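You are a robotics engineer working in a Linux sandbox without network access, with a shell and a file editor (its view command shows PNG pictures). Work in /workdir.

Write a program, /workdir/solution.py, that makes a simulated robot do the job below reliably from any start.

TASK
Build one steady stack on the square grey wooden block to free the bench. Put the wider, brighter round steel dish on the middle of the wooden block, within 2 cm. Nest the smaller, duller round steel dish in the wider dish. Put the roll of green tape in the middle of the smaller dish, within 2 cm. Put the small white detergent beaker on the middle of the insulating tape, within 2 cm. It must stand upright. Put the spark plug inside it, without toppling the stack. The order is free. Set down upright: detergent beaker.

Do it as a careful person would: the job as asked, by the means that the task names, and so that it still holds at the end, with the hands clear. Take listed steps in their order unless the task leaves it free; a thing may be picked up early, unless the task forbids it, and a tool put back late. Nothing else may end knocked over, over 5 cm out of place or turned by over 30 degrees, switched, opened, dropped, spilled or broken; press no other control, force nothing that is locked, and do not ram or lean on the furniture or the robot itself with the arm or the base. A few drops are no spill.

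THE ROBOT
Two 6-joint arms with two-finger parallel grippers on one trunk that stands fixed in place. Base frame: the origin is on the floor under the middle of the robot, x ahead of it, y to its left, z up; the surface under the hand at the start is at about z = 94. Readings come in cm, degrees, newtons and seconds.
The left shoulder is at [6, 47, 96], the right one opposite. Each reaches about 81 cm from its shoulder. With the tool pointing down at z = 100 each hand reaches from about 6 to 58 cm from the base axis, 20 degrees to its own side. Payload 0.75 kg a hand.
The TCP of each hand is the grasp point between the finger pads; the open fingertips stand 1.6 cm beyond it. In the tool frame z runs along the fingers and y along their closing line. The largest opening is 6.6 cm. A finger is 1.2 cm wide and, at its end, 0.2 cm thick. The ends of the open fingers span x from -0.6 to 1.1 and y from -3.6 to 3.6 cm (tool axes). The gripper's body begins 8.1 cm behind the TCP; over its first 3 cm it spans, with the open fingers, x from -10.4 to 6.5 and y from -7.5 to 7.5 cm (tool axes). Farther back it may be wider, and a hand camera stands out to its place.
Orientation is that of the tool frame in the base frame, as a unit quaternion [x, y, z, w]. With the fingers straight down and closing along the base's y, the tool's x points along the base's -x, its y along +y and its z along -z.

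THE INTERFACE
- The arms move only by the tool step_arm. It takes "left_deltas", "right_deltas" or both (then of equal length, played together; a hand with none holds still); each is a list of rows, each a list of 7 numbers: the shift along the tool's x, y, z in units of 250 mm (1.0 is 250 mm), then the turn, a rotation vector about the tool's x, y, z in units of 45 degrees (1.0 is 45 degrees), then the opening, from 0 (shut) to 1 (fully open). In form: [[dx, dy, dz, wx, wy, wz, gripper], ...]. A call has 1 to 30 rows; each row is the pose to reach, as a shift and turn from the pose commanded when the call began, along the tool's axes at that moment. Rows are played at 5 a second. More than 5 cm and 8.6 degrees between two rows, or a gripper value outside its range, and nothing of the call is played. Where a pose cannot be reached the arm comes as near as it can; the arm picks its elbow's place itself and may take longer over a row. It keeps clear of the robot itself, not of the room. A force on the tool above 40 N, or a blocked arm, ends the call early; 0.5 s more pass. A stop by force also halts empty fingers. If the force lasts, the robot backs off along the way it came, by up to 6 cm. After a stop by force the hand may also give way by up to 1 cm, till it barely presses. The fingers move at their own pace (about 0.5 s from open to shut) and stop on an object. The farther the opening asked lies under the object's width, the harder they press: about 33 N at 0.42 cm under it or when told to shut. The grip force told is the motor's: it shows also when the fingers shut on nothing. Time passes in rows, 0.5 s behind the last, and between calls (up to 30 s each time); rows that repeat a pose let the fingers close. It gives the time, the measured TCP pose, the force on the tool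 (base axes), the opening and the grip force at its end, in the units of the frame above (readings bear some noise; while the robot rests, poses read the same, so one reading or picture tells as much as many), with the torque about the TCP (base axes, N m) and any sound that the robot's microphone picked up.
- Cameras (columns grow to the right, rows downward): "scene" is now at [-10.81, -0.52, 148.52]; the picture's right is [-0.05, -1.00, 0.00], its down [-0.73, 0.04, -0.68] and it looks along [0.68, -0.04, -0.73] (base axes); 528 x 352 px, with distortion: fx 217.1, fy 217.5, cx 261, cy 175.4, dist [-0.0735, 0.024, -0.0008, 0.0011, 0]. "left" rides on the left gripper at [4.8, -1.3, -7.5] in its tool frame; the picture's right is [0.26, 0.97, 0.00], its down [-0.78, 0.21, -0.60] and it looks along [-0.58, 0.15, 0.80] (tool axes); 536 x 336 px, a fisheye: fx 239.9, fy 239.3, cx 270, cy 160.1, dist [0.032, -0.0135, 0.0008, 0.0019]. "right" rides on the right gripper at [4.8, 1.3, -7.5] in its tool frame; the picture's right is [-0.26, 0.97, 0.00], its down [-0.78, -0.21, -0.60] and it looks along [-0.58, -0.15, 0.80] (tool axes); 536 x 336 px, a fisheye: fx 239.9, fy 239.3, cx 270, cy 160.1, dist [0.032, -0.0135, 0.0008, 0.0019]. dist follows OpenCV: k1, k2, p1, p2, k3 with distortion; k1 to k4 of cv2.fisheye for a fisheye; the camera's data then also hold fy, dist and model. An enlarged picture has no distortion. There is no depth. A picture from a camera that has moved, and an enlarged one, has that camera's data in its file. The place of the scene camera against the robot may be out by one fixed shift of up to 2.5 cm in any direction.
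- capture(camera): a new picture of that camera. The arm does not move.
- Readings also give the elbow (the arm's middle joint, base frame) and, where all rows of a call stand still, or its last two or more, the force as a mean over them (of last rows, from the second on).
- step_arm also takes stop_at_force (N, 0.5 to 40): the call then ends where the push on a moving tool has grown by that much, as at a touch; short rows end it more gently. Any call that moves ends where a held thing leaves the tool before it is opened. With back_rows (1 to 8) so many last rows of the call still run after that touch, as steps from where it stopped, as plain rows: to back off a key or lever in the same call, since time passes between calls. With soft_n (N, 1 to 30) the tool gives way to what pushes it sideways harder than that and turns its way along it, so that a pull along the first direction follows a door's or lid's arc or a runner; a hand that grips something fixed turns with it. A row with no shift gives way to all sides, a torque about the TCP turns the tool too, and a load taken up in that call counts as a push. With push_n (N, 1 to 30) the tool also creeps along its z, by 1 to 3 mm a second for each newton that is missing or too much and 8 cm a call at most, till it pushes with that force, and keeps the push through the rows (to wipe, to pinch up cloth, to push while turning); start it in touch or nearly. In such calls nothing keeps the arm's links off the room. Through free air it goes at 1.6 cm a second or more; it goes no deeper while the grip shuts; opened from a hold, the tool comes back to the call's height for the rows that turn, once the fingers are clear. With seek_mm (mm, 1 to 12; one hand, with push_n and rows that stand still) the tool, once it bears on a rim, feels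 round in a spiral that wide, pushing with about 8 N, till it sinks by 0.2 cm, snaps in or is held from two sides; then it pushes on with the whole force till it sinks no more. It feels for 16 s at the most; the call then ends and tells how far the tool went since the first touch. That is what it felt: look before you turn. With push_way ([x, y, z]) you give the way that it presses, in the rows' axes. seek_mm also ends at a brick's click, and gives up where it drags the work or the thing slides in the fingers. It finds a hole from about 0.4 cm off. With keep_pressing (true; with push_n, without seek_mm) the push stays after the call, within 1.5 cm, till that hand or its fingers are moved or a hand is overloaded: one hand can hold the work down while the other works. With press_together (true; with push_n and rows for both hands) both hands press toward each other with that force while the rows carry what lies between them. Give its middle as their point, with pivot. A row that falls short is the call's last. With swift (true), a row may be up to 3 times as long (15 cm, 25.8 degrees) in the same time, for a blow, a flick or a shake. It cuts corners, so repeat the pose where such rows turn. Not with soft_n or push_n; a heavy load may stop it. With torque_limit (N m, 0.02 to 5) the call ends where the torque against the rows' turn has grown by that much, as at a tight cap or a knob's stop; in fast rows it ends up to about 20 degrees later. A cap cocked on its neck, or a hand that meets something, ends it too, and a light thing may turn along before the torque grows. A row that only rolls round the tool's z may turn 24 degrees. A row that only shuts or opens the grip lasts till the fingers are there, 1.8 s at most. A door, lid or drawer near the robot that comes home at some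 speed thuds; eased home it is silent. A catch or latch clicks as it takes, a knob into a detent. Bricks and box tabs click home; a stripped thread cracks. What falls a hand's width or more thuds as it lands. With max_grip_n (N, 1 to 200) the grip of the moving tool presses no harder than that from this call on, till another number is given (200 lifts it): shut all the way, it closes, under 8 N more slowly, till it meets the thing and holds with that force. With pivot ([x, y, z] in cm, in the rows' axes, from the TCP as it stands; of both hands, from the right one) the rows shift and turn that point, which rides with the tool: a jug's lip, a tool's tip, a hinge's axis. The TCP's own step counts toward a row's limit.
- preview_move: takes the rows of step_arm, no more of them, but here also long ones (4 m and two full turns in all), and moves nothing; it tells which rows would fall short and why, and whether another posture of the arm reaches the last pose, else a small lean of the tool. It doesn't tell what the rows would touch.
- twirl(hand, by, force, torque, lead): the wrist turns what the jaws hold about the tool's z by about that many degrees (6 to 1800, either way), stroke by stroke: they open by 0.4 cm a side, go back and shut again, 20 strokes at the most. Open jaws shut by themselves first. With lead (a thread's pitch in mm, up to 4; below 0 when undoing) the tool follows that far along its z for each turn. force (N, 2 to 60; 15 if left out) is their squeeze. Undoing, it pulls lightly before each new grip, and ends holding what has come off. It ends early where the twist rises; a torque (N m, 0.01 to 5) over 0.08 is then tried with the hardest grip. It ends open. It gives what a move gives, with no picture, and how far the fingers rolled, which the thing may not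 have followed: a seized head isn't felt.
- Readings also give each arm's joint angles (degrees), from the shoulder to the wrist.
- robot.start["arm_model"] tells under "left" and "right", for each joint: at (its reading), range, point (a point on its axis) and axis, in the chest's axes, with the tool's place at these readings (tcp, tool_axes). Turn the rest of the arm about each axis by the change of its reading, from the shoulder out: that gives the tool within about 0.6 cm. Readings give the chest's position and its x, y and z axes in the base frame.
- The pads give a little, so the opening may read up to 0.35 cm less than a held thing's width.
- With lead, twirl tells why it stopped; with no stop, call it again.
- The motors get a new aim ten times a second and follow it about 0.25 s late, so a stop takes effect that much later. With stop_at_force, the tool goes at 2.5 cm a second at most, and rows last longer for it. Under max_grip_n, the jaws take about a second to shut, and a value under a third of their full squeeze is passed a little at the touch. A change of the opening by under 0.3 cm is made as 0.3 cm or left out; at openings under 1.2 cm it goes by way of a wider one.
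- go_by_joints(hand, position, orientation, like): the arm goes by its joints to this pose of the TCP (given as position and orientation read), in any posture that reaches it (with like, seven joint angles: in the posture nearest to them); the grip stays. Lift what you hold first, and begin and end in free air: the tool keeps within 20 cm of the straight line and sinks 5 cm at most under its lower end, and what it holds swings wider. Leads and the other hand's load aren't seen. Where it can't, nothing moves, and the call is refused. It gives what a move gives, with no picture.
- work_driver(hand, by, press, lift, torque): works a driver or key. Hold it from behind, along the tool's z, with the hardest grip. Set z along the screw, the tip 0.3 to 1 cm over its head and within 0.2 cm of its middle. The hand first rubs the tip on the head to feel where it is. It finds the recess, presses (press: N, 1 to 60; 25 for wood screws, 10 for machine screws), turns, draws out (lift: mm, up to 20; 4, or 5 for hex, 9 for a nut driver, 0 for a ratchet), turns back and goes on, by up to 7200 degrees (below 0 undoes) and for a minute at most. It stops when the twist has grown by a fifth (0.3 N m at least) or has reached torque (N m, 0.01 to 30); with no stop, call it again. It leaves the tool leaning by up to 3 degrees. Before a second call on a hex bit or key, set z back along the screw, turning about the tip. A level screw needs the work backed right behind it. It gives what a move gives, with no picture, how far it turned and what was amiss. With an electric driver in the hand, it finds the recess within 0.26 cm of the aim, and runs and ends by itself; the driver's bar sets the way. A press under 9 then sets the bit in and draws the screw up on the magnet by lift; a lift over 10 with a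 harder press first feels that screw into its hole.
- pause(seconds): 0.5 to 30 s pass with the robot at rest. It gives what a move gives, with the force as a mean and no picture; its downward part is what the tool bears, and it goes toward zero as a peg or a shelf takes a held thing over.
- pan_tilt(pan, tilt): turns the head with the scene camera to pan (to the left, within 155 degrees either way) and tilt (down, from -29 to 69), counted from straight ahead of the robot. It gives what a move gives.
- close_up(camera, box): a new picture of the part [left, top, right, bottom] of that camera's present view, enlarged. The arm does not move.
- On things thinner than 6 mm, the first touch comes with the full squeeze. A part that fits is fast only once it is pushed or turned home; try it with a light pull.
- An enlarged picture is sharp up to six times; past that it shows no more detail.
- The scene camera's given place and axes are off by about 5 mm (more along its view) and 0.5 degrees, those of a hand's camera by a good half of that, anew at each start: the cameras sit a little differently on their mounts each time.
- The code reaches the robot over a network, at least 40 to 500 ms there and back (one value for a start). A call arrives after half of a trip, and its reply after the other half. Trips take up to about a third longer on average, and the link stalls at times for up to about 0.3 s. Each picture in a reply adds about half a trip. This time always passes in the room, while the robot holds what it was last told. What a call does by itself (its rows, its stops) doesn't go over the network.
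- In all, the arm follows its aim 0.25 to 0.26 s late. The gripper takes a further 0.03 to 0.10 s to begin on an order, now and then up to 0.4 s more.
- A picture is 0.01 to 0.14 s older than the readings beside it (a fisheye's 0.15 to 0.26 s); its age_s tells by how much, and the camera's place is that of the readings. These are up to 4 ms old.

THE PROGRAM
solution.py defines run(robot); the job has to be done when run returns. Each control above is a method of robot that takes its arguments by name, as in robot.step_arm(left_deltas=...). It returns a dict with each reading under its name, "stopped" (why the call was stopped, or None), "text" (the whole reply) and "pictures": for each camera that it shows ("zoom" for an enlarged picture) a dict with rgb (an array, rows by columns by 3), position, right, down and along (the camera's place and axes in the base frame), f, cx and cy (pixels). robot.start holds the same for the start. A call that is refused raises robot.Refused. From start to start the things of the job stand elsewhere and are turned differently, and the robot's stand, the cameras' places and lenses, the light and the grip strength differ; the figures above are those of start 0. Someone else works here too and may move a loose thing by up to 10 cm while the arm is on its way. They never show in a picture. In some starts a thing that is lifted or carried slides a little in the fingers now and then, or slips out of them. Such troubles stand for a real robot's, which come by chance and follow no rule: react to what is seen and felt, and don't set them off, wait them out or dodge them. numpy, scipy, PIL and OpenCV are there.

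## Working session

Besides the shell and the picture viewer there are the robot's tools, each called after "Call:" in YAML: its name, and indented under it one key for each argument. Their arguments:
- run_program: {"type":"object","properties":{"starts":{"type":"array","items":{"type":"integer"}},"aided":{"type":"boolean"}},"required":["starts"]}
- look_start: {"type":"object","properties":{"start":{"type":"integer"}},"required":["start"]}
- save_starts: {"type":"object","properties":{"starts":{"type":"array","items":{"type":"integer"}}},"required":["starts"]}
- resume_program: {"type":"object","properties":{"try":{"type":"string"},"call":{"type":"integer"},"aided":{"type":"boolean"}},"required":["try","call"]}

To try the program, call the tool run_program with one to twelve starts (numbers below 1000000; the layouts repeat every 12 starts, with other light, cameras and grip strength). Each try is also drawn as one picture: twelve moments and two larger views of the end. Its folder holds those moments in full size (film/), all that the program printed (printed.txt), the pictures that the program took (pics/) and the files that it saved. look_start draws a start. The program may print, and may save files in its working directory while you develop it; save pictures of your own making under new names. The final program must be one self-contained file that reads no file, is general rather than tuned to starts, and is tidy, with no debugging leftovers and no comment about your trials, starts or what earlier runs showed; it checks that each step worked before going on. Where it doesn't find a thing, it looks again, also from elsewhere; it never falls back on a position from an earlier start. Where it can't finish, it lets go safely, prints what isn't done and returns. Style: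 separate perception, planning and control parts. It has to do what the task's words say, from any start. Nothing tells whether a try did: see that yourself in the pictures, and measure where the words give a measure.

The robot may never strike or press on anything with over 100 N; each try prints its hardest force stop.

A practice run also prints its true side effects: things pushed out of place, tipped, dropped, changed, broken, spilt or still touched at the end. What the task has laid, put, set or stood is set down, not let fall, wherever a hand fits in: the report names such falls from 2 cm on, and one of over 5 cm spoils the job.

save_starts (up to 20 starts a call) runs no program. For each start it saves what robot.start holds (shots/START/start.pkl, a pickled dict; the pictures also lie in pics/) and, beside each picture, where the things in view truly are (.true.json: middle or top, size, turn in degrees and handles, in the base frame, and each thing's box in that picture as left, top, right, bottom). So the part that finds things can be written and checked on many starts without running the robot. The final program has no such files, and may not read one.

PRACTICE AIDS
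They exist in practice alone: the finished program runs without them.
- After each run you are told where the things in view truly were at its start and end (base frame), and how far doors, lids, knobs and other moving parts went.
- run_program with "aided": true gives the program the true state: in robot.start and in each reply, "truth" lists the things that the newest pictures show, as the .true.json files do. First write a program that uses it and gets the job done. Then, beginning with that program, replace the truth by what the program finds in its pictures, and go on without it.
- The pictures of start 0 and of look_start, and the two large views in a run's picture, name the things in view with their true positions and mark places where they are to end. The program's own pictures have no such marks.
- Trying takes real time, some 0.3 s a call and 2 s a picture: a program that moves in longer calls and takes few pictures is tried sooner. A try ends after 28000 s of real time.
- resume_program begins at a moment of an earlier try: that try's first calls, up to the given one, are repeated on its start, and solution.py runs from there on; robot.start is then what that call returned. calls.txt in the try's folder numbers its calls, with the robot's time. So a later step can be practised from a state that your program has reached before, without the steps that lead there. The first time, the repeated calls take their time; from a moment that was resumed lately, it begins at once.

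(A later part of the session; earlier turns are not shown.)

```bash
cd /workdir && cat src/c_perception.py
```

```text
# ============================================================================
# Perception
# ============================================================================

class View:
    """A picture without distortion, its camera and its edges."""

    def __init__(self, picture):
        left, _, right = np.linalg.svd(np.stack([picture[k] for k in ("right", "down", "along")], 1))
        self.pose = shift(picture["position"])
        self.pose[:3, :3] = left @ right
        self.focal = float(picture["f"])
        self.centre = np.array([picture["cx"], picture["cy"]], float)
        self.colour = cv2.GaussianBlur(picture["rgb"].astype(np.float32), (0, 0), 0.7)
        self.tone = np.sqrt(self.colour)
        self.lightness = np.log(self.colour.min(2) + 8)
        self.clear = cv2.erode(picture.get("valid", np.ones(self.colour.shape[:2], np.uint8)),
                               np.ones((7, 7), np.uint8), borderValue=0)
        self._fields = {}

    @property
    def eye(self):
        return origin(self.pose)

    @cached_property
    def bench_colour(self):
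        """The logarithm of the usual colour among the greyer pixels, which is that of the bench."""
        tints = np.log(self.colour[self.clear > 0] + 8)
        saturation = np.ptp(tints, axis=1)
        return np.median(tints[saturation <= max(np.percentile(saturation, 30), 0.3)], axis=0)

    @cached_property
    def chroma(self):
        """How far the hue of each pixel is from that of the bench."""
        return np.ptp(np.log(self.colour + 8) - self.bench_colour, axis=2) * self.clear

    def project(self, points):
        local = (points - self.eye) @ self.pose[:3, :3]
        return self.centre + self.focal * local[..., :2] / np.maximum(local[..., 2:], 1e-2)

    def aim(self):
        """The point of the bench that the camera looks at."""
        return self.eye + z_axis(self.pose) * (BENCH_Z - self.eye[2]) / z_axis(self.pose)[2]

    def pixels_per_cm(self, point):
        return self.focal / max((point - self.eye) @ z_axis(self.pose), 5.0)

    def normals(self, points, tangents):
        """Where outline points fall in the picture, and the way across the outline there."""
        pixels = self.project(points)
        along = unit(self.project(points + 0.02 * tangents) - pixels)
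        return pixels, np.stack([along[..., 1], -along[..., 0]], -1)

    @staticmethod
    def sample(image, pixels):
        flat = np.clip(pixels.reshape(-1, 2), -9, 9999).astype(np.float32)
        grid = np.resize(flat, (len(flat) // 1024 + 1, 1024, 2))
        values = cv2.remap(image, grid, None, cv2.INTER_LINEAR, borderValue=0)
        return values.reshape((-1,) + image.shape[2:])[:len(flat)].reshape(
            pixels.shape[:-1] + image.shape[2:])

    def hide(self, points):
        """Leave out the part of the picture that the hull of these points covers."""
        ahead = points[(points - self.eye) @ z_axis(self.pose) > 0.5]
        if len(ahead) > 2:
            hull = cv2.convexHull(np.clip(self.project(ahead), -2e4, 2e4).astype(np.int32))
            cv2.fillConvexPoly(self.clear, hull, 0)
            self._fields.clear()

    def without(self, outlines):
        """A copy of the view that leaves out a narrow band along each of the outlines."""
        view = copy(self)
        view.clear, view._fields = self.clear.copy(), {}
        for points in outlines:
            for point, pixel in zip(points, self.project(points).round().astype(int).tolist()):
                cv2.circle(view.clear, pixel, round(0.3 * self.pixels_per_cm(point)), 0, -1)
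        return view

    def field(self, blur):
        """Edge strength (0 to 1) and direction, as a vector at twice the edge's angle."""
        if 0 not in self._fields:
            dx, dy = (cv2.Sobel(self.tone, -1, *order) / 8 for order in ((1, 0), (0, 1)))
            doubled = np.dstack([(dx * dx - dy * dy).sum(2), 2 * (dx * dy).sum(2)])
            self._fields[0] = doubled * (self.clear / (norm(doubled) + 0.08))[..., None]
        if blur not in self._fields:
            self._fields[blur] = cv2.GaussianBlur(self._fields[0], (0, 0), blur)
        return self._fields[blur]

    def response(self, pixels, normals, blur):
        """How much of an edge with the given normal there is at each pixel."""
        value, (x, y) = self.sample(self.field(blur), pixels), np.moveaxis(normals, -1, 0)
        return value[..., 0] * (x * x - y * y) + value[..., 1] * 2 * x * y


def stitch(pictures):
    """One picture from enlarged parts of the same view."""
    focal = max(p["f"] for p in pictures)
    corners = np.array([(np.array(corner) - (p["cx"], p["cy"])) * focal / p["f"]
                        for p in pictures for corner in ((0, 0), p["rgb"].shape[1::-1])])
    centre = -corners.min(0)
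    width, height = np.ptp(corners, axis=0).astype(int)
    total, weight = np.zeros((height, width, 3), np.float32), np.zeros((height, width), np.float32)
    for picture in pictures:
        scale = focal / picture["f"]
        warp = np.c_[scale * np.eye(2), centre - scale * np.array([picture["cx"], picture["cy"]])]
        ramps = [np.minimum(np.arange(n), np.arange(n)[::-1]) for n in picture["rgb"].shape[:2]]
        share = cv2.warpAffine(np.outer(*ramps).astype(np.float32), warp, (width, height))
        part = cv2.warpAffine(picture["rgb"].astype(np.float32), warp, (width, height),
                              flags=cv2.INTER_CUBIC, borderMode=cv2.BORDER_REPLICATE)
        overlap = (share > 0) & (weight > 0)
        if overlap.any():
            part *= (np.median(total[overlap] / weight[overlap, None])
                     / max(np.median(part[overlap]), 1.0))
        total += part * share[..., None]
        weight += share
    rgb = np.clip(total / np.maximum(weight, 1e-6)[..., None], 0, 255)
    return dict(pictures[0], rgb=rgb, valid=(weight > 0).astype(np.uint8),
                f=focal, cx=centre[0], cy=centre[1])


def unhidden(points, eye, thing, others):
    """Which points of a thing neither it nor the other things hide from the eye."""
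    steps = np.arange(0.2, 18.0, 0.15)
    rays = points[:, None] + steps[:, None] * unit(eye - points)[:, None]
    before_eye = steps < norm(eye - points)[:, None]
    seen = ~((thing.distance(rays) < -0.04) & before_eye).any(1)
    for other in others:
        if other is not thing and other.pose is not None and (
                norm(origin(other.pose) - origin(thing.pose)) < 30):
            margin = np.minimum(0.15, steps / 4 - 0.15)
            seen &= ~((other.distance(rays) < margin) & before_eye).any(1)
    return seen


def seen_outline(eye, thing, others=()):
    """Points and tangents of a thing's outline that can be seen from the eye."""
    points, tangents = thing.shape.outline(transform(inverse(thing.pose), eye[None])[0])
    points, tangents = transform(thing.pose, points), rotate(thing.pose, tangents)
    seen = unhidden(points, eye, thing, others)
    return points[seen], tangents[seen]


def pictured_outline(view, thing, others=()):
    points, tangents = seen_outline(view.eye, thing, others)
    shown = view.sample(view.clear, view.project(points)) > 0
    return points[shown], tangents[shown]


def nearest_edges(view, points, tangents, reach):
    """For each outline point the likeliest edge within reach (pixels): place, normal, weight."""
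    pixels, normals = view.normals(points, tangents)
    offsets = np.arange(-reach - 1, reach + 1.01, 0.5)
    line = pixels[:, None] + offsets[:, None] * normals[:, None]
    sideways = normals[:, None, ::-1] * (1, -1)
    tones = sum(view.sample(view.tone, line + k * sideways) for k in (-1.5, 0, 1.5)) / 3
    slope, offsets, line = norm(tones[:, 2:] - tones[:, :-2]), offsets[1:-1], line[:, 1:-1]
    quality = np.maximum(view.response(line, normals[:, None], 0), 0)
    quality[:, 1:-1] *= (slope[:, 1:-1] >= slope[:, 2:]) & (slope[:, 1:-1] > slope[:, :-2])
    quality[:, [0, -1]] = 0
    merit = quality * slope ** 0.25 * np.exp(-0.5 * (offsets / (0.7 * reach)) ** 2)
    rows, best = np.arange(len(points)), np.clip(merit.argmax(1), 1, len(offsets) - 2)
    before, peak, after = (slope[rows, best + k] for k in (-1, 0, 1))
    fine = np.clip(0.5 * (before - after) / np.minimum(before - 2 * peak + after, -1e-6), -1, 1)
    return pixels + (offsets[best] + 0.5 * fine)[:, None] * normals, normals, quality[rows, best]


def support(view, thing, others=()):
    """How much of the thing's outline lies on edges (0 to 1), and how much of it is in view."""
    points, tangents = pictured_outline(view, thing, others)
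    if len(points) < 8:
        return 0.0, 0.0
    pixels, normals = view.normals(points, tangents)
    slack = max(1.0, 0.06 * view.pixels_per_cm(origin(thing.pose)))
    found, _, quality = nearest_edges(view, points, tangents, round(slack) + 1)
    hit = quality * np.clip(2 - norm(found - pixels) / slack, 0, 1)
    return hit.mean(), len(points) / len(seen_outline(view.eye, thing)[0])


@dataclass
class Prior:
    """Where something is believed to be, with the covariance of its shift and its turn about a pivot."""
    pose: np.ndarray
    covariance: np.ndarray
    pivot: np.ndarray

    @classmethod
    def within(cls, pose, spread, frame=None):
        """A prior whose spread is given along the axes of a frame, or else about the pose's origin."""
        frame = shift(origin(pose)) if frame is None else frame
        root = np.kron(np.eye(2), frame[:3, :3]) * spread
        return cls(pose, root @ root.T, origin(frame))

    def widened(self, factor):
        return replace(self, covariance=factor ** 2 * self.covariance)

    def departure(self, pose):
        return displacement(shift(self.pivot), pose @ inverse(self.pose) @ shift(self.pivot))

    def surprise(self, pose):
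        """The square of a pose's departure, counted in standard deviations."""
        departure = self.departure(pose)
        return departure @ np.linalg.solve(self.covariance, departure)


def search(view, points, tangents, prior):
    """The rigid motion, within a prior's spread, that best lays an outline on edges."""
    if len(points) < 8:
        return np.eye(4)
    keep = np.linspace(0, len(points) - 1, min(len(points), 110)).astype(int)
    points, tangents, root = points[keep], tangents[keep], np.linalg.cholesky(prior.covariance).T
    random = np.random.default_rng(0)
    draws = np.vstack([np.zeros(6), random.normal(size=(2400, 6))])
    travel = norm(view.project(transform(twist(draws[:60] @ root, prior.pivot), points))
                  - view.project(points))
    step, blur = 1.0, np.clip(np.median(travel) / 4, 2, 10)
    for _ in range(5):
        motions = twist(draws @ root, prior.pivot)
        pixels, normals = view.normals(transform(motions, points), rotate(motions, tangents))
        merit = np.maximum(view.response(pixels, normals, round(blur)), 0).mean(1)
        merit *= np.exp(-0.02 * (draws ** 2).sum(1))
        best = draws[np.argsort(-merit)[:30]]
        step, blur = 0.45 * step, max(1.0, 0.6 * blur)
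        draws = np.vstack([best, np.repeat(best, 20, 0) + step * random.normal(size=(600, 6))])
    return twist(best[0] @ root, prior.pivot)


def adjust(view, priors, others=(), camera=None, reaches=(5, 3, 2, 2)):
    """Fit the poses of things ({thing: Prior}), and the camera's if it has a prior, to the edges.

    Gives the information (an inverse covariance) that the picture holds on the camera's pose.
    """
    bodies = list(priors.items()) + [(view, camera or Prior.within(view.pose, 1e-4))]
    stiffness = np.linalg.inv(block_diag(*(prior.covariance for _, prior in bodies)))
    for reach in reaches:
        matches = []
        for thing in priors:
            points, tangents = pictured_outline(view, thing, others)
            matches.append((transform(inverse(thing.pose), points),
                            *nearest_edges(view, points, tangents, reach)))
        for _ in range(3):
            departures = [prior.departure(body.pose) for body, prior in bodies]
            pivots = [prior.pivot + d[:3] for (_, prior), d in zip(bodies, departures)]
            normal, gradient = stiffness.copy(), stiffness @ np.concatenate(departures)
            for k, (thing, (local, found, normals, quality)) in enumerate(zip(priors, matches)):
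                points = transform(thing.pose, local)
                pixels = view.project(points)
                error = ((pixels - found) * normals).sum(1)
                pull = np.stack([((view.project(points + 1e-3 * axis) - pixels) * normals).sum(1)
                                 for axis in (X, Y, Z)], 1) * 1e3
                jacobian = np.zeros((len(points), len(stiffness)))
                for block, sign in ((k, 1), (len(priors), -1)):
                    moment = np.radians(np.cross(points - pivots[block], pull))
                    jacobian[:, 6 * block:6 * block + 6] = sign * np.c_[pull, moment]
                noise = 1.0 + 0.08 * view.pixels_per_cm(origin(thing.pose))
                weight = quality / (1 + (error / (0.35 * reach)) ** 2) / noise ** 2
                normal += jacobian.T @ (jacobian * weight[:, None])
                gradient += jacobian.T @ (weight * error)
            steps = -np.linalg.solve(normal, gradient).reshape(-1, 6)
            for (body, _), step, pivot in zip(bodies, steps, pivots):
                body.pose = twist(step, pivot) @ body.pose
    return np.linalg.inv(np.linalg.inv(normal)[-6:, -6:]) - stiffness[-6:, -6:]


def settled(view, thing, prior, others=()):
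    """A copy of a thing, moved from its prior on to its outline in the picture."""
    trial = replace(thing, pose=prior.pose)
    trial.pose = search(view, *seen_outline(view.eye, trial, others), prior) @ trial.pose
    adjust(view, {trial: prior}, others)
    return trial


def likeness(view, thing, poses):
    return thing.paleness(view, poses, thing.level) if thing.paleness else np.ones(poses.shape[:-2])


def roundness(view, thing):
    """Less than 1 where a thing is seen so nearly edge-on that straight lines could pass for it."""
    if thing.shape.radius < thing.shape.height:
        return 1.0
    return min(1.0, abs(unit(view.eye - thing.place) @ z_axis(thing.pose)) / 0.5)


def candidates(view, thing, height, allowed, count):
    """The poses on a level surface at which the edges look most like the thing."""
    foot, rise = np.r_[view.eye[:2], height], view.eye[2] - height
    cell = 0.4 if thing.shape.radius < 2 else 0.7
    ranges = np.arange(cell, 100, cell)
    ways = np.arange(-180, 180, np.degrees(cell / max(1.4 * rise, 25)))
    places = shift(foot) @ turn(Z, ways)[None] @ shift(ranges[:, None] * X)[:, None]
    usable = allowed(origin(places)) & (view.sample(view.clear, view.project(origin(places))) > 0)
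    blur = max(1, round(0.45 * cell * view.focal / (1.5 * rise)))
    found = []
    for rest, period in thing.rests[:1] if thing.level else thing.rests:
        attitudes = turn(Z, np.arange(0, max(period, 1), 7.5 if period < 180 else 12)) @ rest
        scores = np.zeros((len(attitudes),) + usable.shape)
        for band in np.array_split(np.arange(len(ranges)), 10):
            rows, columns = np.nonzero(usable[band])
            if not len(rows):
                continue
            eye = np.array([-ranges[band].mean(), 0, rise])
            for k, attitude in enumerate(attitudes):
                poses = places[band[rows], columns] @ attitude
                score = likeness(view, thing, poses)
                likely = score > 0.2
                outline = seen_outline(eye, replace(thing, pose=attitude))
                points, tangents = (part[np.linspace(0, len(part) - 1, 48).astype(int)] for part in outline)
                frames = poses[likely] @ inverse(attitude)
                edges = view.response(*view.normals(transform(frames, points), rotate(frames, tangents)), blur)
                scores[k, band[rows][likely], columns[likely]] = score[likely] * edges.mean(1)
        best = scores.max(0)
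        for row, column in np.argwhere((best == maximum_filter(best, 5)) & (best > 0)):
            pose = places[row, column] @ attitudes[scores[:, row, column].argmax()]
            found.append((best[row, column], pose))
    return [pose for _, pose in sorted(found, key=lambda item: -item[0])[:count]]


def finger_offset(view):
    """How far the open fingers appear from their place in the tool frame, or None if not seen."""
    prior = Prior.within(np.eye(4), (0.3, 0.3, 0.35, 0.1, 0.1, 0.1))
    fingers = settled(view, Thing("fingers", Gripper), prior)
    return fingers.place if support(view, fingers)[0] > 0.6 else None


@dataclass
class Fit:
    """One reading of a picture: the poses of the camera and the things, and those things that it shows."""
    merit: float
    poses: dict
    seen: list
    information: np.ndarray
    complete: bool

    def apply(self):
        for body, pose in self.poses.items():
            body.pose = pose


class Scene:
    """What is believed about the things, and how pictures change that."""

    GLIMPSE, FAIR_VIEW = 0.12, 0.3
    NEAR = 42.0

    def __init__(self):
        self.things = make_things()
        self.held = None
        self.phantoms = []
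        self.area = np.zeros((0, 3))

    def standing(self, but=None):
        """The things with a known pose that are not in a hand."""
        return [t for t in self.things if t.pose is not None and t not in (self.held, but)]

    def missing(self):
        return [t for t in self.things if t.pose is None]

    def obstacles(self):
        """The standing things, and the lost ones where they last were."""
        return self.standing() + [replace(t, pose=t.last_pose) for t in self.missing() if t.last_pose is not None]

    def pile(self, thing):
        """A thing with those that lie over or under it."""
        return [other for other in self.standing()
                if norm((other.place - thing.place)[:2]) < max(thing.shape.radius, other.shape.radius)]

    def widen_area(self):
        """The work area is the part of the bench between the places where the things have stood."""
        points = np.vstack([self.area] + [t.skin() for t in self.standing() if t.confirmed])
        self.area = points[ConvexHull(points[:, :2]).vertices] * (1, 1, 0) + BENCH_Z * Z

    def margin(self, points):
        """How far inside the work area each point lies, seen from above."""
        inward = np.cross(Z, unit(np.roll(self.area, -1, 0) - self.area))
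        return (points @ inward.T - (self.area * inward).sum(1)).min(-1)

    def confirm(self, thing):
        """Note that a thing has been seen. If it rests as usual, that tells its height and its tilt."""
        thing.confirmed, thing.sightings = True, thing.sightings + 1
        rest = thing.rests[0][0]
        under = [other for other in self.pile(thing) if self.things.index(other) < self.things.index(thing)]
        base = under[-1] if under else None
        rise = (base.seat()[2] if base else BENCH_Z) + origin(rest)[2] - thing.place[2]
        axis = z_axis(turn(Z, bearing(z_axis(thing.pose))) @ rest)
        if abs(rise) < min(0.6, thing.shape.radius / 5) and angle_between(z_axis(thing.pose), axis) < 5:
            righting = spin(np.degrees(np.cross(z_axis(thing.pose), axis)), thing.place)
            thing.pose, thing.level = shift(rise * Z) @ righting @ thing.pose, True
            for other in under:
                other.confirmed = True
        thing.last_pose = thing.pose

    def refute(self, thing):
        """Note that a thing is not where it was believed to be."""
        self.phantoms.append((thing, thing.place))
        thing.lose()

    def discredited(self, view, thing, places):
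        """Where a thing has been believed in vain: once, for a distant view, or three times."""
        count = sum(norm((places - place)[..., :2]) < 2.5 for phantom, place in self.phantoms if phantom is thing)
        return count >= np.where(norm(places - view.eye) > self.NEAR, 1, 3)

    def shows(self, view, thing, others, margin=0.0):
        """Whether a thing is seen at its pose. A bare, pale one has to look pale, and clearly so from near."""
        score, share = support(view, thing, others)
        bare = thing.on_bench() and all(other.place[2] < thing.place[2] + 2 for other in self.pile(thing))
        if thing.paleness and bare and (share > 0.7 or not thing.sightings):
            if share < self.FAIR_VIEW or likeness(view, thing, thing.pose) < 0.2:
                return False
            margin = max(margin, 0.1 * (norm(thing.place - view.eye) < 18))
        return score >= thing.proof + margin and share >= self.GLIMPSE

    def denies(self, view, thing):
        """Whether the picture has a near, open view of a thing's place and nothing like it is there."""
        score, share = support(view, thing, self.standing())
        return score < 0.33 and share > 0.5 and norm(thing.place - view.eye) < self.NEAR

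    def in_view(self, view):
        others = self.standing()
        return [t for t in others if support(view, t, others)[1] >= self.GLIMPSE]

    def _fit(self, view, camera, width, expected):
        """Fit the camera to the landmarks, and then on its own each thing that does not go with them."""
        others, loose = self.standing(), camera.widened(width)
        priors = {thing: Prior.within(thing.pose, thing.doubt) for thing in expected if not thing.suspect}
        if priors:
            points, tangents = map(np.vstack, zip(*(pictured_outline(view, t, others) for t in priors)))
            view.pose = inverse(search(view, points, tangents, loose)) @ view.pose
            adjust(view, priors, others, loose, (8, 5, 3))
        stragglers = [thing for thing in expected if thing.suspect or not self.shows(view, thing, others)]
        complete = True
        for thing in stragglers:
            thing.pose, rest = priors.pop(thing, thing).pose, self.standing(but=thing)
            if support(view, thing, rest)[1] > self.FAIR_VIEW:
                prior = Prior.within(thing.pose, 2 * (STANDING if thing.level else ASKEW))
                trial, complete = settled(view, thing, prior, rest), complete and thing.suspect
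                if self.shows(view, trial, rest, margin=0.0 if thing.suspect else 0.1):
                    thing.pose, priors[thing] = trial.pose, prior
        information = adjust(view, priors, others, loose, (3, 2))
        evidence = sum(score * np.sqrt(share) * (0.7 if thing in stragglers else 1.0)
                       for thing in priors for score, share in [support(view, thing, others)])
        return Fit(evidence - 0.05 * max(camera.surprise(view.pose) - 8, 0),
                   {body: body.pose for body in expected + [view]}, list(priors), information, complete)

    def register(self, view, camera):
        """Correct the camera's pose by the things in its picture, and theirs.

        Gives the things that were seen and the information gained on the camera's pose.
        """
        expected = self.in_view(view)
        best = unchanged = Fit(0.0, {body: body.pose for body in expected + [view]}, [], np.zeros((6, 6)), False)
        for width, handicap in ((1.3, 0.0), (3.0, 0.15)):
            if expected and not best.complete:
                fit = self._fit(view, camera, width, expected)
                best = fit if fit.merit > best.merit + handicap else best
                unchanged.apply()
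        best.apply()
        return best.seen, best.information

    def track(self, view, thing, tips, fresh):
        """Follow a held thing, which may slide or swing about the fingertips; tell whether it was seen."""
        prior = Prior.within(thing.pose, (0.1, 0.05, 0.12, 1.5, 2.0, 1.0), tips)
        others, best = self.standing(), 0.0
        for width, handicap in ((2.5, 0.0), (6, 0.1)) if fresh else ((1, 0.0), (2.5, 0.04), (6, 0.14)):
            trial = settled(view, thing, prior.widened(width), others)
            score, share = support(view, trial, others)
            if share >= 0.15 and score - handicap > max(best, thing.proof):
                best, thing.pose = score - handicap, trial.pose
            if best > 0.75:
                break
        return best > 0

    def _best_match(self, view, thing, level, height, centre, reach):
        """What looks most like a thing on one surface, resting level or anyhow, and its score."""
        others, room = self.standing(but=thing), 0.5 * min(thing.shape.radius, 3)

        def allowed(places):
            free = (norm((places - centre)[..., :2]) < reach) & ~self.discredited(view, thing, places)
            for other in others:
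                if other.place[2] < height + 1.5:
                    free &= other.distance(places + (room + 0.3) * Z) > room
            return free

        sought, best = replace(thing, level=level), (0.0, None)
        for pose in candidates(view, sought, height, allowed, 16 if thing.paleness else 5):
            trial = settled(view, sought, Prior.within(pose, 1.2 * STANDING if level else 1.6 * ASKEW), others)
            score, share = support(view, trial, others)
            score *= likeness(view, trial, trial.pose) ** 0.35 * min(1, share / 0.55) * roundness(view, trial)
            if score > best[0] and gap(trial.skin(), others) > -0.8 and trial.skin()[:, 2].min() > height - 0.8:
                best = score, trial
        return best

    def find(self, view, thing, centre, reach):
        """Search the bench around a point for a thing; tell whether it was found.

        The edges of the other things do not count for it. One that has been lost may also
        lie askew, on its side, or on another thing, which it may hide from view.
        """
        others, anyhow = self.standing(but=thing), thing.pose is None and thing.last_pose is not None
        view = view.without(pictured_outline(view, other, others)[0] for other in others)
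        surfaces, sure = {None: (BENCH_Z, centre, reach)}, thing.proof + 0.1
        for base in self.things[:self.things.index(thing)] if anyhow else []:
            pose = base.pose if base.confirmed else base.last_pose
            if pose is not None:
                surfaces[base] = origin(pose)[2] + base.shape.seat, origin(pose), base.shape.radius
        best, found, carrier = thing.hint, None, None
        for level, base in product((True, False) if anyhow else (True,), surfaces):
            if level or best < sure + 0.05:
                score, trial = self._best_match(view, thing, level, *surfaces[base])
                if score > (best if level else max(best + 0.08, sure)):
                    best, found, carrier = score, trial, base
        if found:
            thing.expect(found.pose, found.level)
            thing.confirmed = thing.level and not thing.paleness and best > 0.7
        if carrier and not carrier.sightings and not carrier.confirmed and best > sure:
            carrier.expect(carrier.last_pose)
        return bool(found)

    def find_inside(self, view, thing, cup):
        """Search a cup for a rod that leans in it; tell whether it was found."""
        others, best = self.standing(but=thing), (0.0, None)
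        for way, lean, end in product(range(0, 360, 30), (16, 28), (0, 180)):
            pose = (shift(cup.seat() + 0.1 * Z) @ turn(Z, way) @ shift((1.9 - lean / 9) * X)
                    @ turn(Y, lean) @ shift(thing.shape.height * Z) @ turn(Y, end))
            trial = replace(thing, pose=pose)
            adjust(view, {trial: Prior.within(pose, (0.3, 0.3, 0.15, 4, 4, 4))}, others, reaches=(9, 5, 3))
            score, share = support(view, trial, others)
            best = max(best, (score * min(1, share / 0.5), trial.pose), key=lambda match: match[0])
        if best[0] > 0.33:
            thing.expect(best[1])
            thing.confirmed = True
        return best[0] > 0.33
```

```bash
cd /workdir && cat src/d_planning.py
```

```text
# ============================================================================
# Planning
# ============================================================================

class Kinematics:
    """One arm in closed form, with a running estimate of the error between its read and its true pose.

    The joints are: azimuth, upper arm from the vertical, elbow bend, forearm roll,
    wrist pitch and tool roll. The error is made of the joints' offsets, a shift of the
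    shoulder against the scene, a shift of the tool, and a shift and a turn of the tool
    that hold only near the present posture.
    """

    LOW = np.array([-120.0, -60.0, 18.0, -150.0, 18.0, -170.0])
    HIGH = np.array([120.0, 79.0, 160.0, 150.0, 123.0, 170.0])
    EASE = np.array([20.0, 10.0, 30.0, 80.0, 10.0, 40.0])
    OFFSETS, SHOULDER, TOOL, LOCAL = slice(0, 6), slice(6, 9), slice(9, 12), slice(12, 18)
    SPREAD = np.repeat((0.8, 2.3, 1.5, 0.4, 0.25, 0.18, 0.9), (3, 3, 2, 1, 3, 3, 3))
    MISFIT = np.diag(np.repeat((0.15, 0.7), 3) ** 2)

    def __init__(self, start, hand):
        model = start["arm_model"][hand]
        shoulder, elbow, wrist = np.array(model["point"])[[1, 3, 5]]
        self.mount = shoulder + start["chest position"]
        self.lengths = norm(np.diff([shoulder, elbow, wrist, model["tcp"]], axis=0))
        self.error, self.covariance = np.zeros(18), np.diag(self.SPREAD ** 2)
        self.posture = np.zeros(6)

    @property
    def shoulder(self):
        return self.mount + self.error[self.SHOULDER]

    def frames(self, joints):
        """The poses of the elbow, the wrist and the tool as the motors read them."""
        q = np.moveaxis(np.asarray(joints, float), -1, 0)
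        upper, fore, tool = (shift(length * Z) for length in self.lengths)
        elbow = shift(self.mount) @ turn(Z, q[0]) @ turn(Y, q[1]) @ upper
        wrist = elbow @ turn(Y, q[2]) @ fore
        return elbow, wrist, wrist @ turn(Z, q[3]) @ turn(Y, q[4]) @ turn(Z, q[5]) @ tool

    def solve(self, read):
        """The joints at which the motors read a tool pose; out of reach, the elbow is straight."""
        upper, fore, tool = self.lengths
        wrist = origin(read) - tool * z_axis(read) - self.mount
        bend = np.arccos(np.clip((norm(wrist) ** 2 - upper ** 2 - fore ** 2) / (2 * upper * fore), -1, 1))
        lift = angle_between(wrist, Z) - np.degrees(np.arctan2(fore * np.sin(bend), upper + fore * np.cos(bend)))
        azimuth, bend = bearing(wrist), np.degrees(bend)
        rest = turn(Y, -lift - bend) @ turn(Z, -azimuth) @ read
        return np.stack([azimuth, lift, bend, bearing(z_axis(rest)), angle_between(z_axis(rest), Z),
                         bearing(rest[..., 2, :2] * (-1, 1))], -1)

    def _tool_error(self, error):
        return shift(error[..., self.TOOL]) @ twist(error[..., self.LOCAL], np.zeros(3))

    def forward(self, joints, error=None):
        """The true tool pose at the joints' readings."""
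        error = self.error if error is None else error
        return (shift(error[..., self.SHOULDER]) @ self.frames(joints + error[..., self.OFFSETS])[2]
                @ self._tool_error(error))

    def inverse(self, true):
        """The joints' readings at a true tool pose."""
        return self.solve(shift(-self.error[self.SHOULDER]) @ true
                          @ inverse(self._tool_error(self.error))) - self.error[self.OFFSETS]

    def _sensitivity(self):
        nudged = self.forward(self.posture, self.error + 0.01 * np.eye(18))
        return displacement(self.forward(self.posture), nudged).T / 0.01

    def predict(self, joints):
        """Carry the estimate over to a new posture; gives the covariance of the tool pose there."""
        kept = np.ones(18)
        kept[self.LOCAL] = np.exp(-(norm(joints - self.posture) + 4) / 50)
        self.posture, self.error = joints, kept * self.error
        self.covariance = np.outer(kept, kept) * self.covariance + np.diag((1 - kept ** 2) * self.SPREAD ** 2)
        sensitivity = self._sensitivity()
        return sensitivity @ self.covariance @ sensitivity.T

    def correct(self, true, information):
        """Take in the tool pose that a picture shows, with the information that it holds."""
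        sensitivity = self._sensitivity()
        cross = self.covariance @ sensitivity.T
        expected = sensitivity @ cross
        for _ in range(2):
            miss = displacement(self.forward(self.posture), true)
            self.error = self.error + cross @ np.linalg.solve(expected, miss)
        weight = np.linalg.solve(np.eye(6) + information @ (expected + self.MISFIT), information)
        self.covariance = self.covariance - cross @ weight @ cross.T

    def stand_beside(self, other):
        """Start from the shift against the scene that the other arm has found."""
        self.error[self.SHOULDER] = other.error[self.SHOULDER]
        self.covariance[self.SHOULDER, self.SHOULDER] = 0.7 ** 2 * np.eye(3)

    def eased(self, tool):
        """A tool pose in free air, leant outward about the TCP if the elbow would be nearly straight."""
        for _ in range(2):
            wrist = origin(tool) - self.lengths[2] * z_axis(tool) - self.shoulder
            excess = np.maximum(norm(wrist) - 0.95 * self.lengths[:2].sum(), 0)
            axis = np.cross(z_axis(tool), unit(wrist))
            lean = np.minimum(np.degrees(excess / self.lengths[2] / (norm(axis) + 0.01)), 12)
            tool = turn(unit(axis), lean, origin(tool)) @ tool
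        return tool

    def wrist_radius(self, joints):
        """How far the wrist is from the upright axis of the shoulder."""
        return np.sin(np.radians(np.cumsum(joints[..., 1:3], -1))) @ self.lengths[:2]

    def lifted(self, joints, height):
        """The joints with the hand raised: by the shoulder alone when far out, straight up when close in."""
        tool = self.frames(joints)[2]
        swung = joints - min(np.degrees(height / norm((origin(tool) - self.mount)[:2])), 26) * np.eye(6)[1]
        straight = np.clip(self.solve(raised(tool, height)), self.LOW - 3, self.HIGH + 3)
        return straight + np.interp(self.wrist_radius(joints), (24, 40), (0, 1)) * (swung - straight)

    def strain(self, joints, slack=0.0):
        """A cost that grows near the joints' limits and is infinite beyond them."""
        margin = np.minimum(joints - self.LOW, self.HIGH - joints) + slack
        cost = (np.clip(1 - margin / self.EASE, 0, 1) ** 2).sum(-1)
        return np.where(margin.min(-1) < 0, np.inf, cost + shortfall(self.wrist_radius(joints) + slack, 18, 8))

    def links(self, joints):
        """Points along the middle of the upper arm and of the forearm."""
        elbow, wrist = (origin(frame)[..., None, :] + self.error[self.SHOULDER]
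                        for frame in self.frames(joints)[:2])
        share = np.linspace(0, 1, 7)[:, None]
        return np.concatenate([self.shoulder + share * (elbow - self.shoulder),
                               elbow + share * (wrist - elbow)], -2)


@dataclass
class Grasp:
    """A way to hold a thing: the tool's pose in the thing's frame and how the fingers work."""
    pose: np.ndarray
    opening: float
    width: float
    release: float
    force: float
    cost: float

    def fits(self, width):
        """Whether the opening of the shut fingers says that they hold the thing."""
        return max(self.width - 0.9, 0.12) < width < self.width + 1.3


def pinch(point, lean, tilt, roll, beyond):
    """The tool pose that closes along y on a point, with the tips ending beyond it.

    The tool points down, leans about x and tilts about its closing line.
    """
    return (shift(point) @ turn(X, -lean) @ turn(Y, 180 + tilt) @ turn(Z, roll)
            @ shift(beyond * Z - Gripper.TIP))


def wall_grasps(radius, height, lean, depth, tilts, width, release, plays=(2.0,)):
    """One finger inside a ring's wall and one outside; plays tell how much wider than the wall they open."""
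    return [Grasp(pinch((0, radius, height), lean, tilt, roll, depth / 2 / np.cos(np.radians(tilt))),
                  width + play, width, release, 40.0, (tilt / 40) ** 2 + 0.4 * (2.0 - play))
            for tilt, roll, play in product(tilts, (0, 180), plays)]


def beaker_grasps():
    """Across the beaker, a little under its rim; the hand's camera sees most from the lower side."""
    return [Grasp(pinch((0, 0, 5.6), 0, tilt, roll, 0.7), Gripper.OPEN, 5.5, Gripper.OPEN, 12.0,
                  ((tilt - 28) / 30) ** 2 + cost)
            for tilt, (roll, cost) in product((10, 20, 30, 40, 50, 60, 70), ((0, 0.6), (180, 0.0)))]


def plug_grasps():
    """Across the plug's insulator; the hand's camera sees most from the side of the thread."""
    return [Grasp(pinch((0, 0, height), 0, 90 - slant, roll, 0.7), 3.2, 1.2, 1.8, 40.0, cost + blindness)
            for (height, slant, cost), (roll, blindness) in product(
                ((1.9, 44, 0.2), (1.9, 36, 0.0), (1.9, 28, 0.1), (1.9, 20, 0.3),
                 (1.3, 10, 0.0), (1.3, 0, 0.0), (1.5, -15, 0.2), (1.7, -30, 0.6)), ((0, 1.2), (180, 0.0)))]


GRASPS = {
    WIDE_DISH_SHAPE: wall_grasps(6.96, 3.1, 16, 2.2, range(-40, 41, 10), 0.2, 2.0),
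    SMALL_DISH_SHAPE: wall_grasps(6.1, 2.75, 11, 1.5, range(-40, 41, 10), 0.2, 0.9, (2.0, 0.9)),
    TAPE_SHAPE: wall_grasps(2.35, 1.2, 0, 1.3, range(-50, 51, 10), 1.3, 2.4),
    BEAKER_SHAPE: beaker_grasps(),
    PLUG_SHAPE: plug_grasps(),
}
HOVER, APPROACH, SKIM = 7.0, 4.0, 4.5
TURNS = turn(Z, np.arange(0, 360, 10))


def shortfall(room, wanted, least):
    """A cost for having less room than wanted; infinite under the least."""
    return np.where(room < least, np.inf, np.clip((wanted - room) / (wanted - least), 0, 1) ** 2)


def backed_off(tool, distance):
    return tool @ shift(-distance * Z)


def raised(tool, height):
    return shift(height * Z) @ tool


@dataclass
class OnTop:
    """The goal of standing upright on the middle of another thing."""
    base: Thing

    def options(self, thing, grasp):
        """The poses that meet the goal, and their costs."""
        return shift(self.base.seat()) @ TURNS, 0.0

    @staticmethod
    def release(grasp):
        return grasp.release

    def met_by(self, thing, within):
        off = thing.place - self.base.seat()
        return norm(off[:2]) < within and abs(off[2]) < 0.7 and angle_between(z_axis(thing.pose), Z) < 7


class Inside(OnTop):
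    """The goal of a rod that leans inside a cup, let go as low as the fingers fit."""

    LEANS, OFFSETS, DROPS = np.array(list(product(
        np.arange(6, 31, 4), np.arange(-1.5, 0.6, 0.25), np.arange(0.3, 2.5, 0.3)))).T

    def options(self, thing, grasp):
        poses = (shift(self.base.seat() + np.outer(self.OFFSETS, X) + np.outer(self.DROPS, Z)) @ turn(Y, self.LEANS)
                 @ shift(thing.shape.height * Z) @ turn(Z, -bearing(z_axis(grasp.pose))))
        fingers = transform(poses @ grasp.pose, np.vstack(Gripper.fingers(grasp.release)))
        rod = transform(poses, thing.shape.skin[thing.shape.skin[:, 2] > -2.5])
        costs = (3 * shortfall(gap(fingers, [self.base]), 0.6, 0.15)
                 + 3 * shortfall(gap(rod, [self.base]), 0.8, 0.3) + 0.7 * self.DROPS ** 2 - self.LEANS / 30)
        about_cup = shift(self.base.seat()) @ TURNS @ shift(-self.base.seat())
        return about_cup @ poses[costs.argmin()], costs.min()

    def met_by(self, thing, within):
        off = thing.place - self.base.seat()
        return norm(off[:2]) < self.base.shape.radius - 0.8 and 0 < off[2] < self.base.shape.height - 2


@dataclass
class Aside:
    """The goal of resting in one of some poses on the free bench."""
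    poses: np.ndarray
    costs: np.ndarray
    base = None

    @staticmethod
    def release(grasp):
        return grasp.opening

    def options(self, thing, grasp):
        return (self.poses[:, None] @ TURNS).reshape(-1, 4, 4), np.repeat(self.costs, len(TURNS))


@dataclass
class Move:
    """A pick and place.

    pickup is the tool's pose at the grip, and floor the height at which the thing rested.
    looks counts the pictures of it in the hand, unseen the latest of them that failed to
    show it, and setbacks the failed tries to set it down.
    """
    cost: float
    thing: Thing = None
    goal: object = None
    arm: object = None
    grasp: Grasp = None
    pickup: np.ndarray = None
    floor: float = BENCH_Z
    looks: int = 0
    unseen: int = 0
    setbacks: int = 0


class Planner:
    """Chooses moves, grasps, places and routes that are within reach and clear of the things."""

    BODY = np.vstack(Gripper.BODY)
    BYSTANDERS_Z = BENCH_Z + 7.5
    DETOUR = 3.0

    def __init__(self, scene, arms, ignored=()):
        self.scene, self.arms, self.ignored = scene, arms, ignored
        self.failed = []

    def rate(self, kinematics, tools, thing, opening, slack=0.0):
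        """The cost of taking or leaving a thing at each of the tool poses; slack widens the limits."""
        costs = np.full(tools.shape[:-2], np.inf)
        usable = z_axis(tools)[..., 2] < -0.3
        if usable.any():
            tools = tools[usable]
            stations = np.stack([tools, kinematics.eased(backed_off(tools, HOVER)), backed_off(tools, APPROACH),
                                 raised(tools, 2), kinematics.eased(raised(tools, HOVER))])
            joints = kinematics.inverse(stations)
            costs[usable] = kinematics.strain(joints, min(10 * slack, 3)).max(0) + self._repetition(tools)
            within = np.isfinite(costs[usable])
            if within.any():
                links = kinematics.links(joints[0, within])
                costs[np.isfinite(costs)] += self._crowding(stations[:3, within], links, thing, opening, slack)
        return costs

    def _repetition(self, tools):
        """The cost of trying again what has failed."""
        apart = [displacement(failed, tools) / np.repeat((2.0, 12.0), 3) for failed in self.failed]
        return sum(0.8 * np.exp(-norm(offset) ** 2) for offset in apart)

    def _crowding(self, stations, links, thing, opening, slack):
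        """The cost of coming near other things, the bench, or whatever stands outside the work area."""
        others = [other for other in self.scene.standing(but=thing) if other not in self.ignored]
        fingers = transform(stations, np.vstack(Gripper.fingers(opening)))
        body = transform(stations[:2], self.BODY)
        ground = np.where(self.scene.margin(body[0]) > -3, BENCH_Z + 5, self.BYSTANDERS_Z)
        return (3 * shortfall(gap(fingers, others).min(0) + slack, 1.2, -0.35)
                + shortfall(fingers[0, ..., 2].min(-1) - BENCH_Z + slack, 0.3, 0.05)
                + 3 * shortfall(gap(body, others).min(0) + slack, 3.5, 0.8)
                + 3 * shortfall((body[0, ..., 2] - ground).min(-1) + slack, 1.5, -3.0)
                + 3 * shortfall(gap(links, others) + slack, 8.0, 5.0))

    def pick_costs(self, arm, thing, grasp, poses):
        """The cost of each way round a thing for a grasp, at each of its poses."""
        return grasp.cost + self.rate(arm.kinematics, poses[..., None, :, :] @ TURNS @ grasp.pose,
                                      thing, grasp.opening)

    def place_costs(self, arm, thing, grasp, goal, slack=0.0):
        """The cost of each of a goal's options for a thing in a grasp."""
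        poses, extra = goal.options(thing, grasp)
        return extra + self.rate(arm.kinematics, poses @ grasp.pose, thing, goal.release(grasp), slack)

    def _holds(self, thing):
        return product(sorted(GRASPS[thing.shape], key=lambda grasp: grasp.cost), self.arms)

    def direct(self, thing, goal):
        """The cheapest single move of a thing to a goal; without a goal, the cheapest pick."""
        best = Move(np.inf)
        for grasp, arm in self._holds(thing):
            costs = self.pick_costs(arm, thing, grasp, thing.pose)
            cost, grasp = costs.min(), replace(grasp, pose=TURNS[costs.argmin()] @ grasp.pose)
            if cost < best.cost and goal is not None:
                cost += self.place_costs(arm, thing, grasp, goal).min()
            if cost < best.cost:
                best = Move(cost, thing, goal, arm, grasp)
        return best

    def aside(self, thing, goal=None):
        """Free places on the bench for a thing, rated by how well it goes on to a goal from there."""
        spots = self.scene.area.mean(0) + np.array(list(product(*[range(-42, 43, 3)] * 2, [0])))
        room = np.minimum(gap(spots[:, None] + Z, self.scene.standing(but=thing)) - 2,
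                          self.scene.margin(spots) + 2) - thing.shape.reach
        roomiest = np.argsort(-room)
        chosen = roomiest[:max((room > 0).sum(), 1)][::1 + (room > 0).sum() // 30]
        rest, period = thing.rests[0]
        attitudes = turn(Z, np.arange(0, max(period, 1), 30)) @ rest
        poses = (shift(spots[chosen])[:, None] @ attitudes).reshape(-1, 4, 4)
        costs = np.repeat(2 * shortfall(room[chosen], 6.0, -1.0), len(attitudes))
        if goal is not None:
            onward = np.full(len(poses), np.inf)
            for grasp, arm in self._holds(thing):
                placing = self.place_costs(arm, thing, grasp, goal).min()
                if placing + grasp.cost < onward.min(initial=np.inf) + 1:
                    onward = np.minimum(onward, placing + self.pick_costs(arm, thing, grasp, poses).min(-1))
            costs += onward
        best = np.argsort(costs)[:16]
        return Aside(poses[best], costs[best] + self.DETOUR)

    def move(self, thing, goal):
        """The next move that takes a thing to its goal, directly or by way of a free place."""
        moves = [self.direct(thing, goal)]
        if moves[0].cost > self.DETOUR + 2:
            moves.append(self.direct(thing, self.aside(thing, goal)))
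        return min(moves, key=lambda move: move.cost)

    def _hand(self, opening, load):
        return np.vstack(Gripper.fingers(opening) + [self.BODY] + ([] if load is None else [load]))

    def is_low(self, tool):
        """Whether the fingertips are down among the things."""
        tip = transform(tool, Gripper.TIP[None])
        return tip[0, 2] < self.BYSTANDERS_Z + 1 or gap(tip, self.scene.obstacles()) < 4

    def viewpoint(self, kinematics, point, distance, load):
        """Joints at which the hand is clear and its camera looks at a point, as steeply as the arm can."""
        way = point - kinematics.shoulder
        heading = turn(Z, np.clip(bearing(way), -85, 85))
        target = shift(kinematics.shoulder) @ heading @ shift((np.clip(norm(way[:2]), 18, 64), 0, way[2]))
        for further, tilt in product(range(0, 17, 4), range(0, 51, 5)):
            eye = origin(target @ turn(Y, min(12 - tilt, 0)) @ shift((distance + further) * Z))
            tool = shift(eye) @ heading @ turn(Y, 180 - tilt) @ shift(-Gripper.EYE)
            joints, hand = kinematics.inverse(tool), transform(tool, self._hand(Gripper.OPEN, load))
            if joints[2] > 32 and min(gap(hand, self.scene.obstacles()), hand[:, 2].min() - self.BYSTANDERS_Z) > 2.5:
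                break
        return np.clip(joints, kinematics.LOW, kinematics.HIGH)

    def _room(self, kinematics, path, hand):
        """How far an arm and the points of its hand stay from everything along a joint path."""
        swept, things = transform(kinematics.forward(path), hand), self.scene.obstacles()
        return min(gap(swept, things).min(), swept[..., 2].min() - self.BYSTANDERS_Z + 1,
                   gap(kinematics.links(path), things).min() - 4)

    def route(self, kinematics, start, end, opening, load=None):
        """Joint corners up, across and down, with the arm raised as little as keeps it clear."""
        hand, best = self._hand(opening, load), (-np.inf, None)
        for lifts in sorted(product((0, 3, 6, 10, 15, 21), repeat=2), key=lambda pair: sum(pair) + max(pair)):
            first, last = map(kinematics.lifted, (start, end), lifts)
            room = self._room(kinematics, np.linspace(first, last, 17), hand)
            if room > best[0]:
                best = room, [start, first, last, end]
            if room >= 2.0:
                break
        return np.array(best[1])

    def lead_in(self, arm, tool, load):
        """The shift from a tool pose to where a level way in to it can begin, or None if there is no such way."""
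        hand, (here, there) = self._hand(arm.width, load), (transform(pose, load) for pose in (arm.pose, tool))
        way = unit((here - there).mean(0) * (1, 1, 0)) * (np.ptp(there[:, 0]) / 2 + WIDE_DISH_SHAPE.radius + 2)
        best = np.inf, None
        for angle in range(-90, 91, 30):
            lead = shift(rotate(turn(Z, angle), way))
            path = arm.kinematics.inverse(straight_line(lead @ tool, tool, 17))
            cost = arm.kinematics.strain(path).max() + (angle / 90) ** 2
            if cost < best[0] and self._room(arm.kinematics, path, hand) > 1.0:
                best = cost, lead
        return best[1]
```

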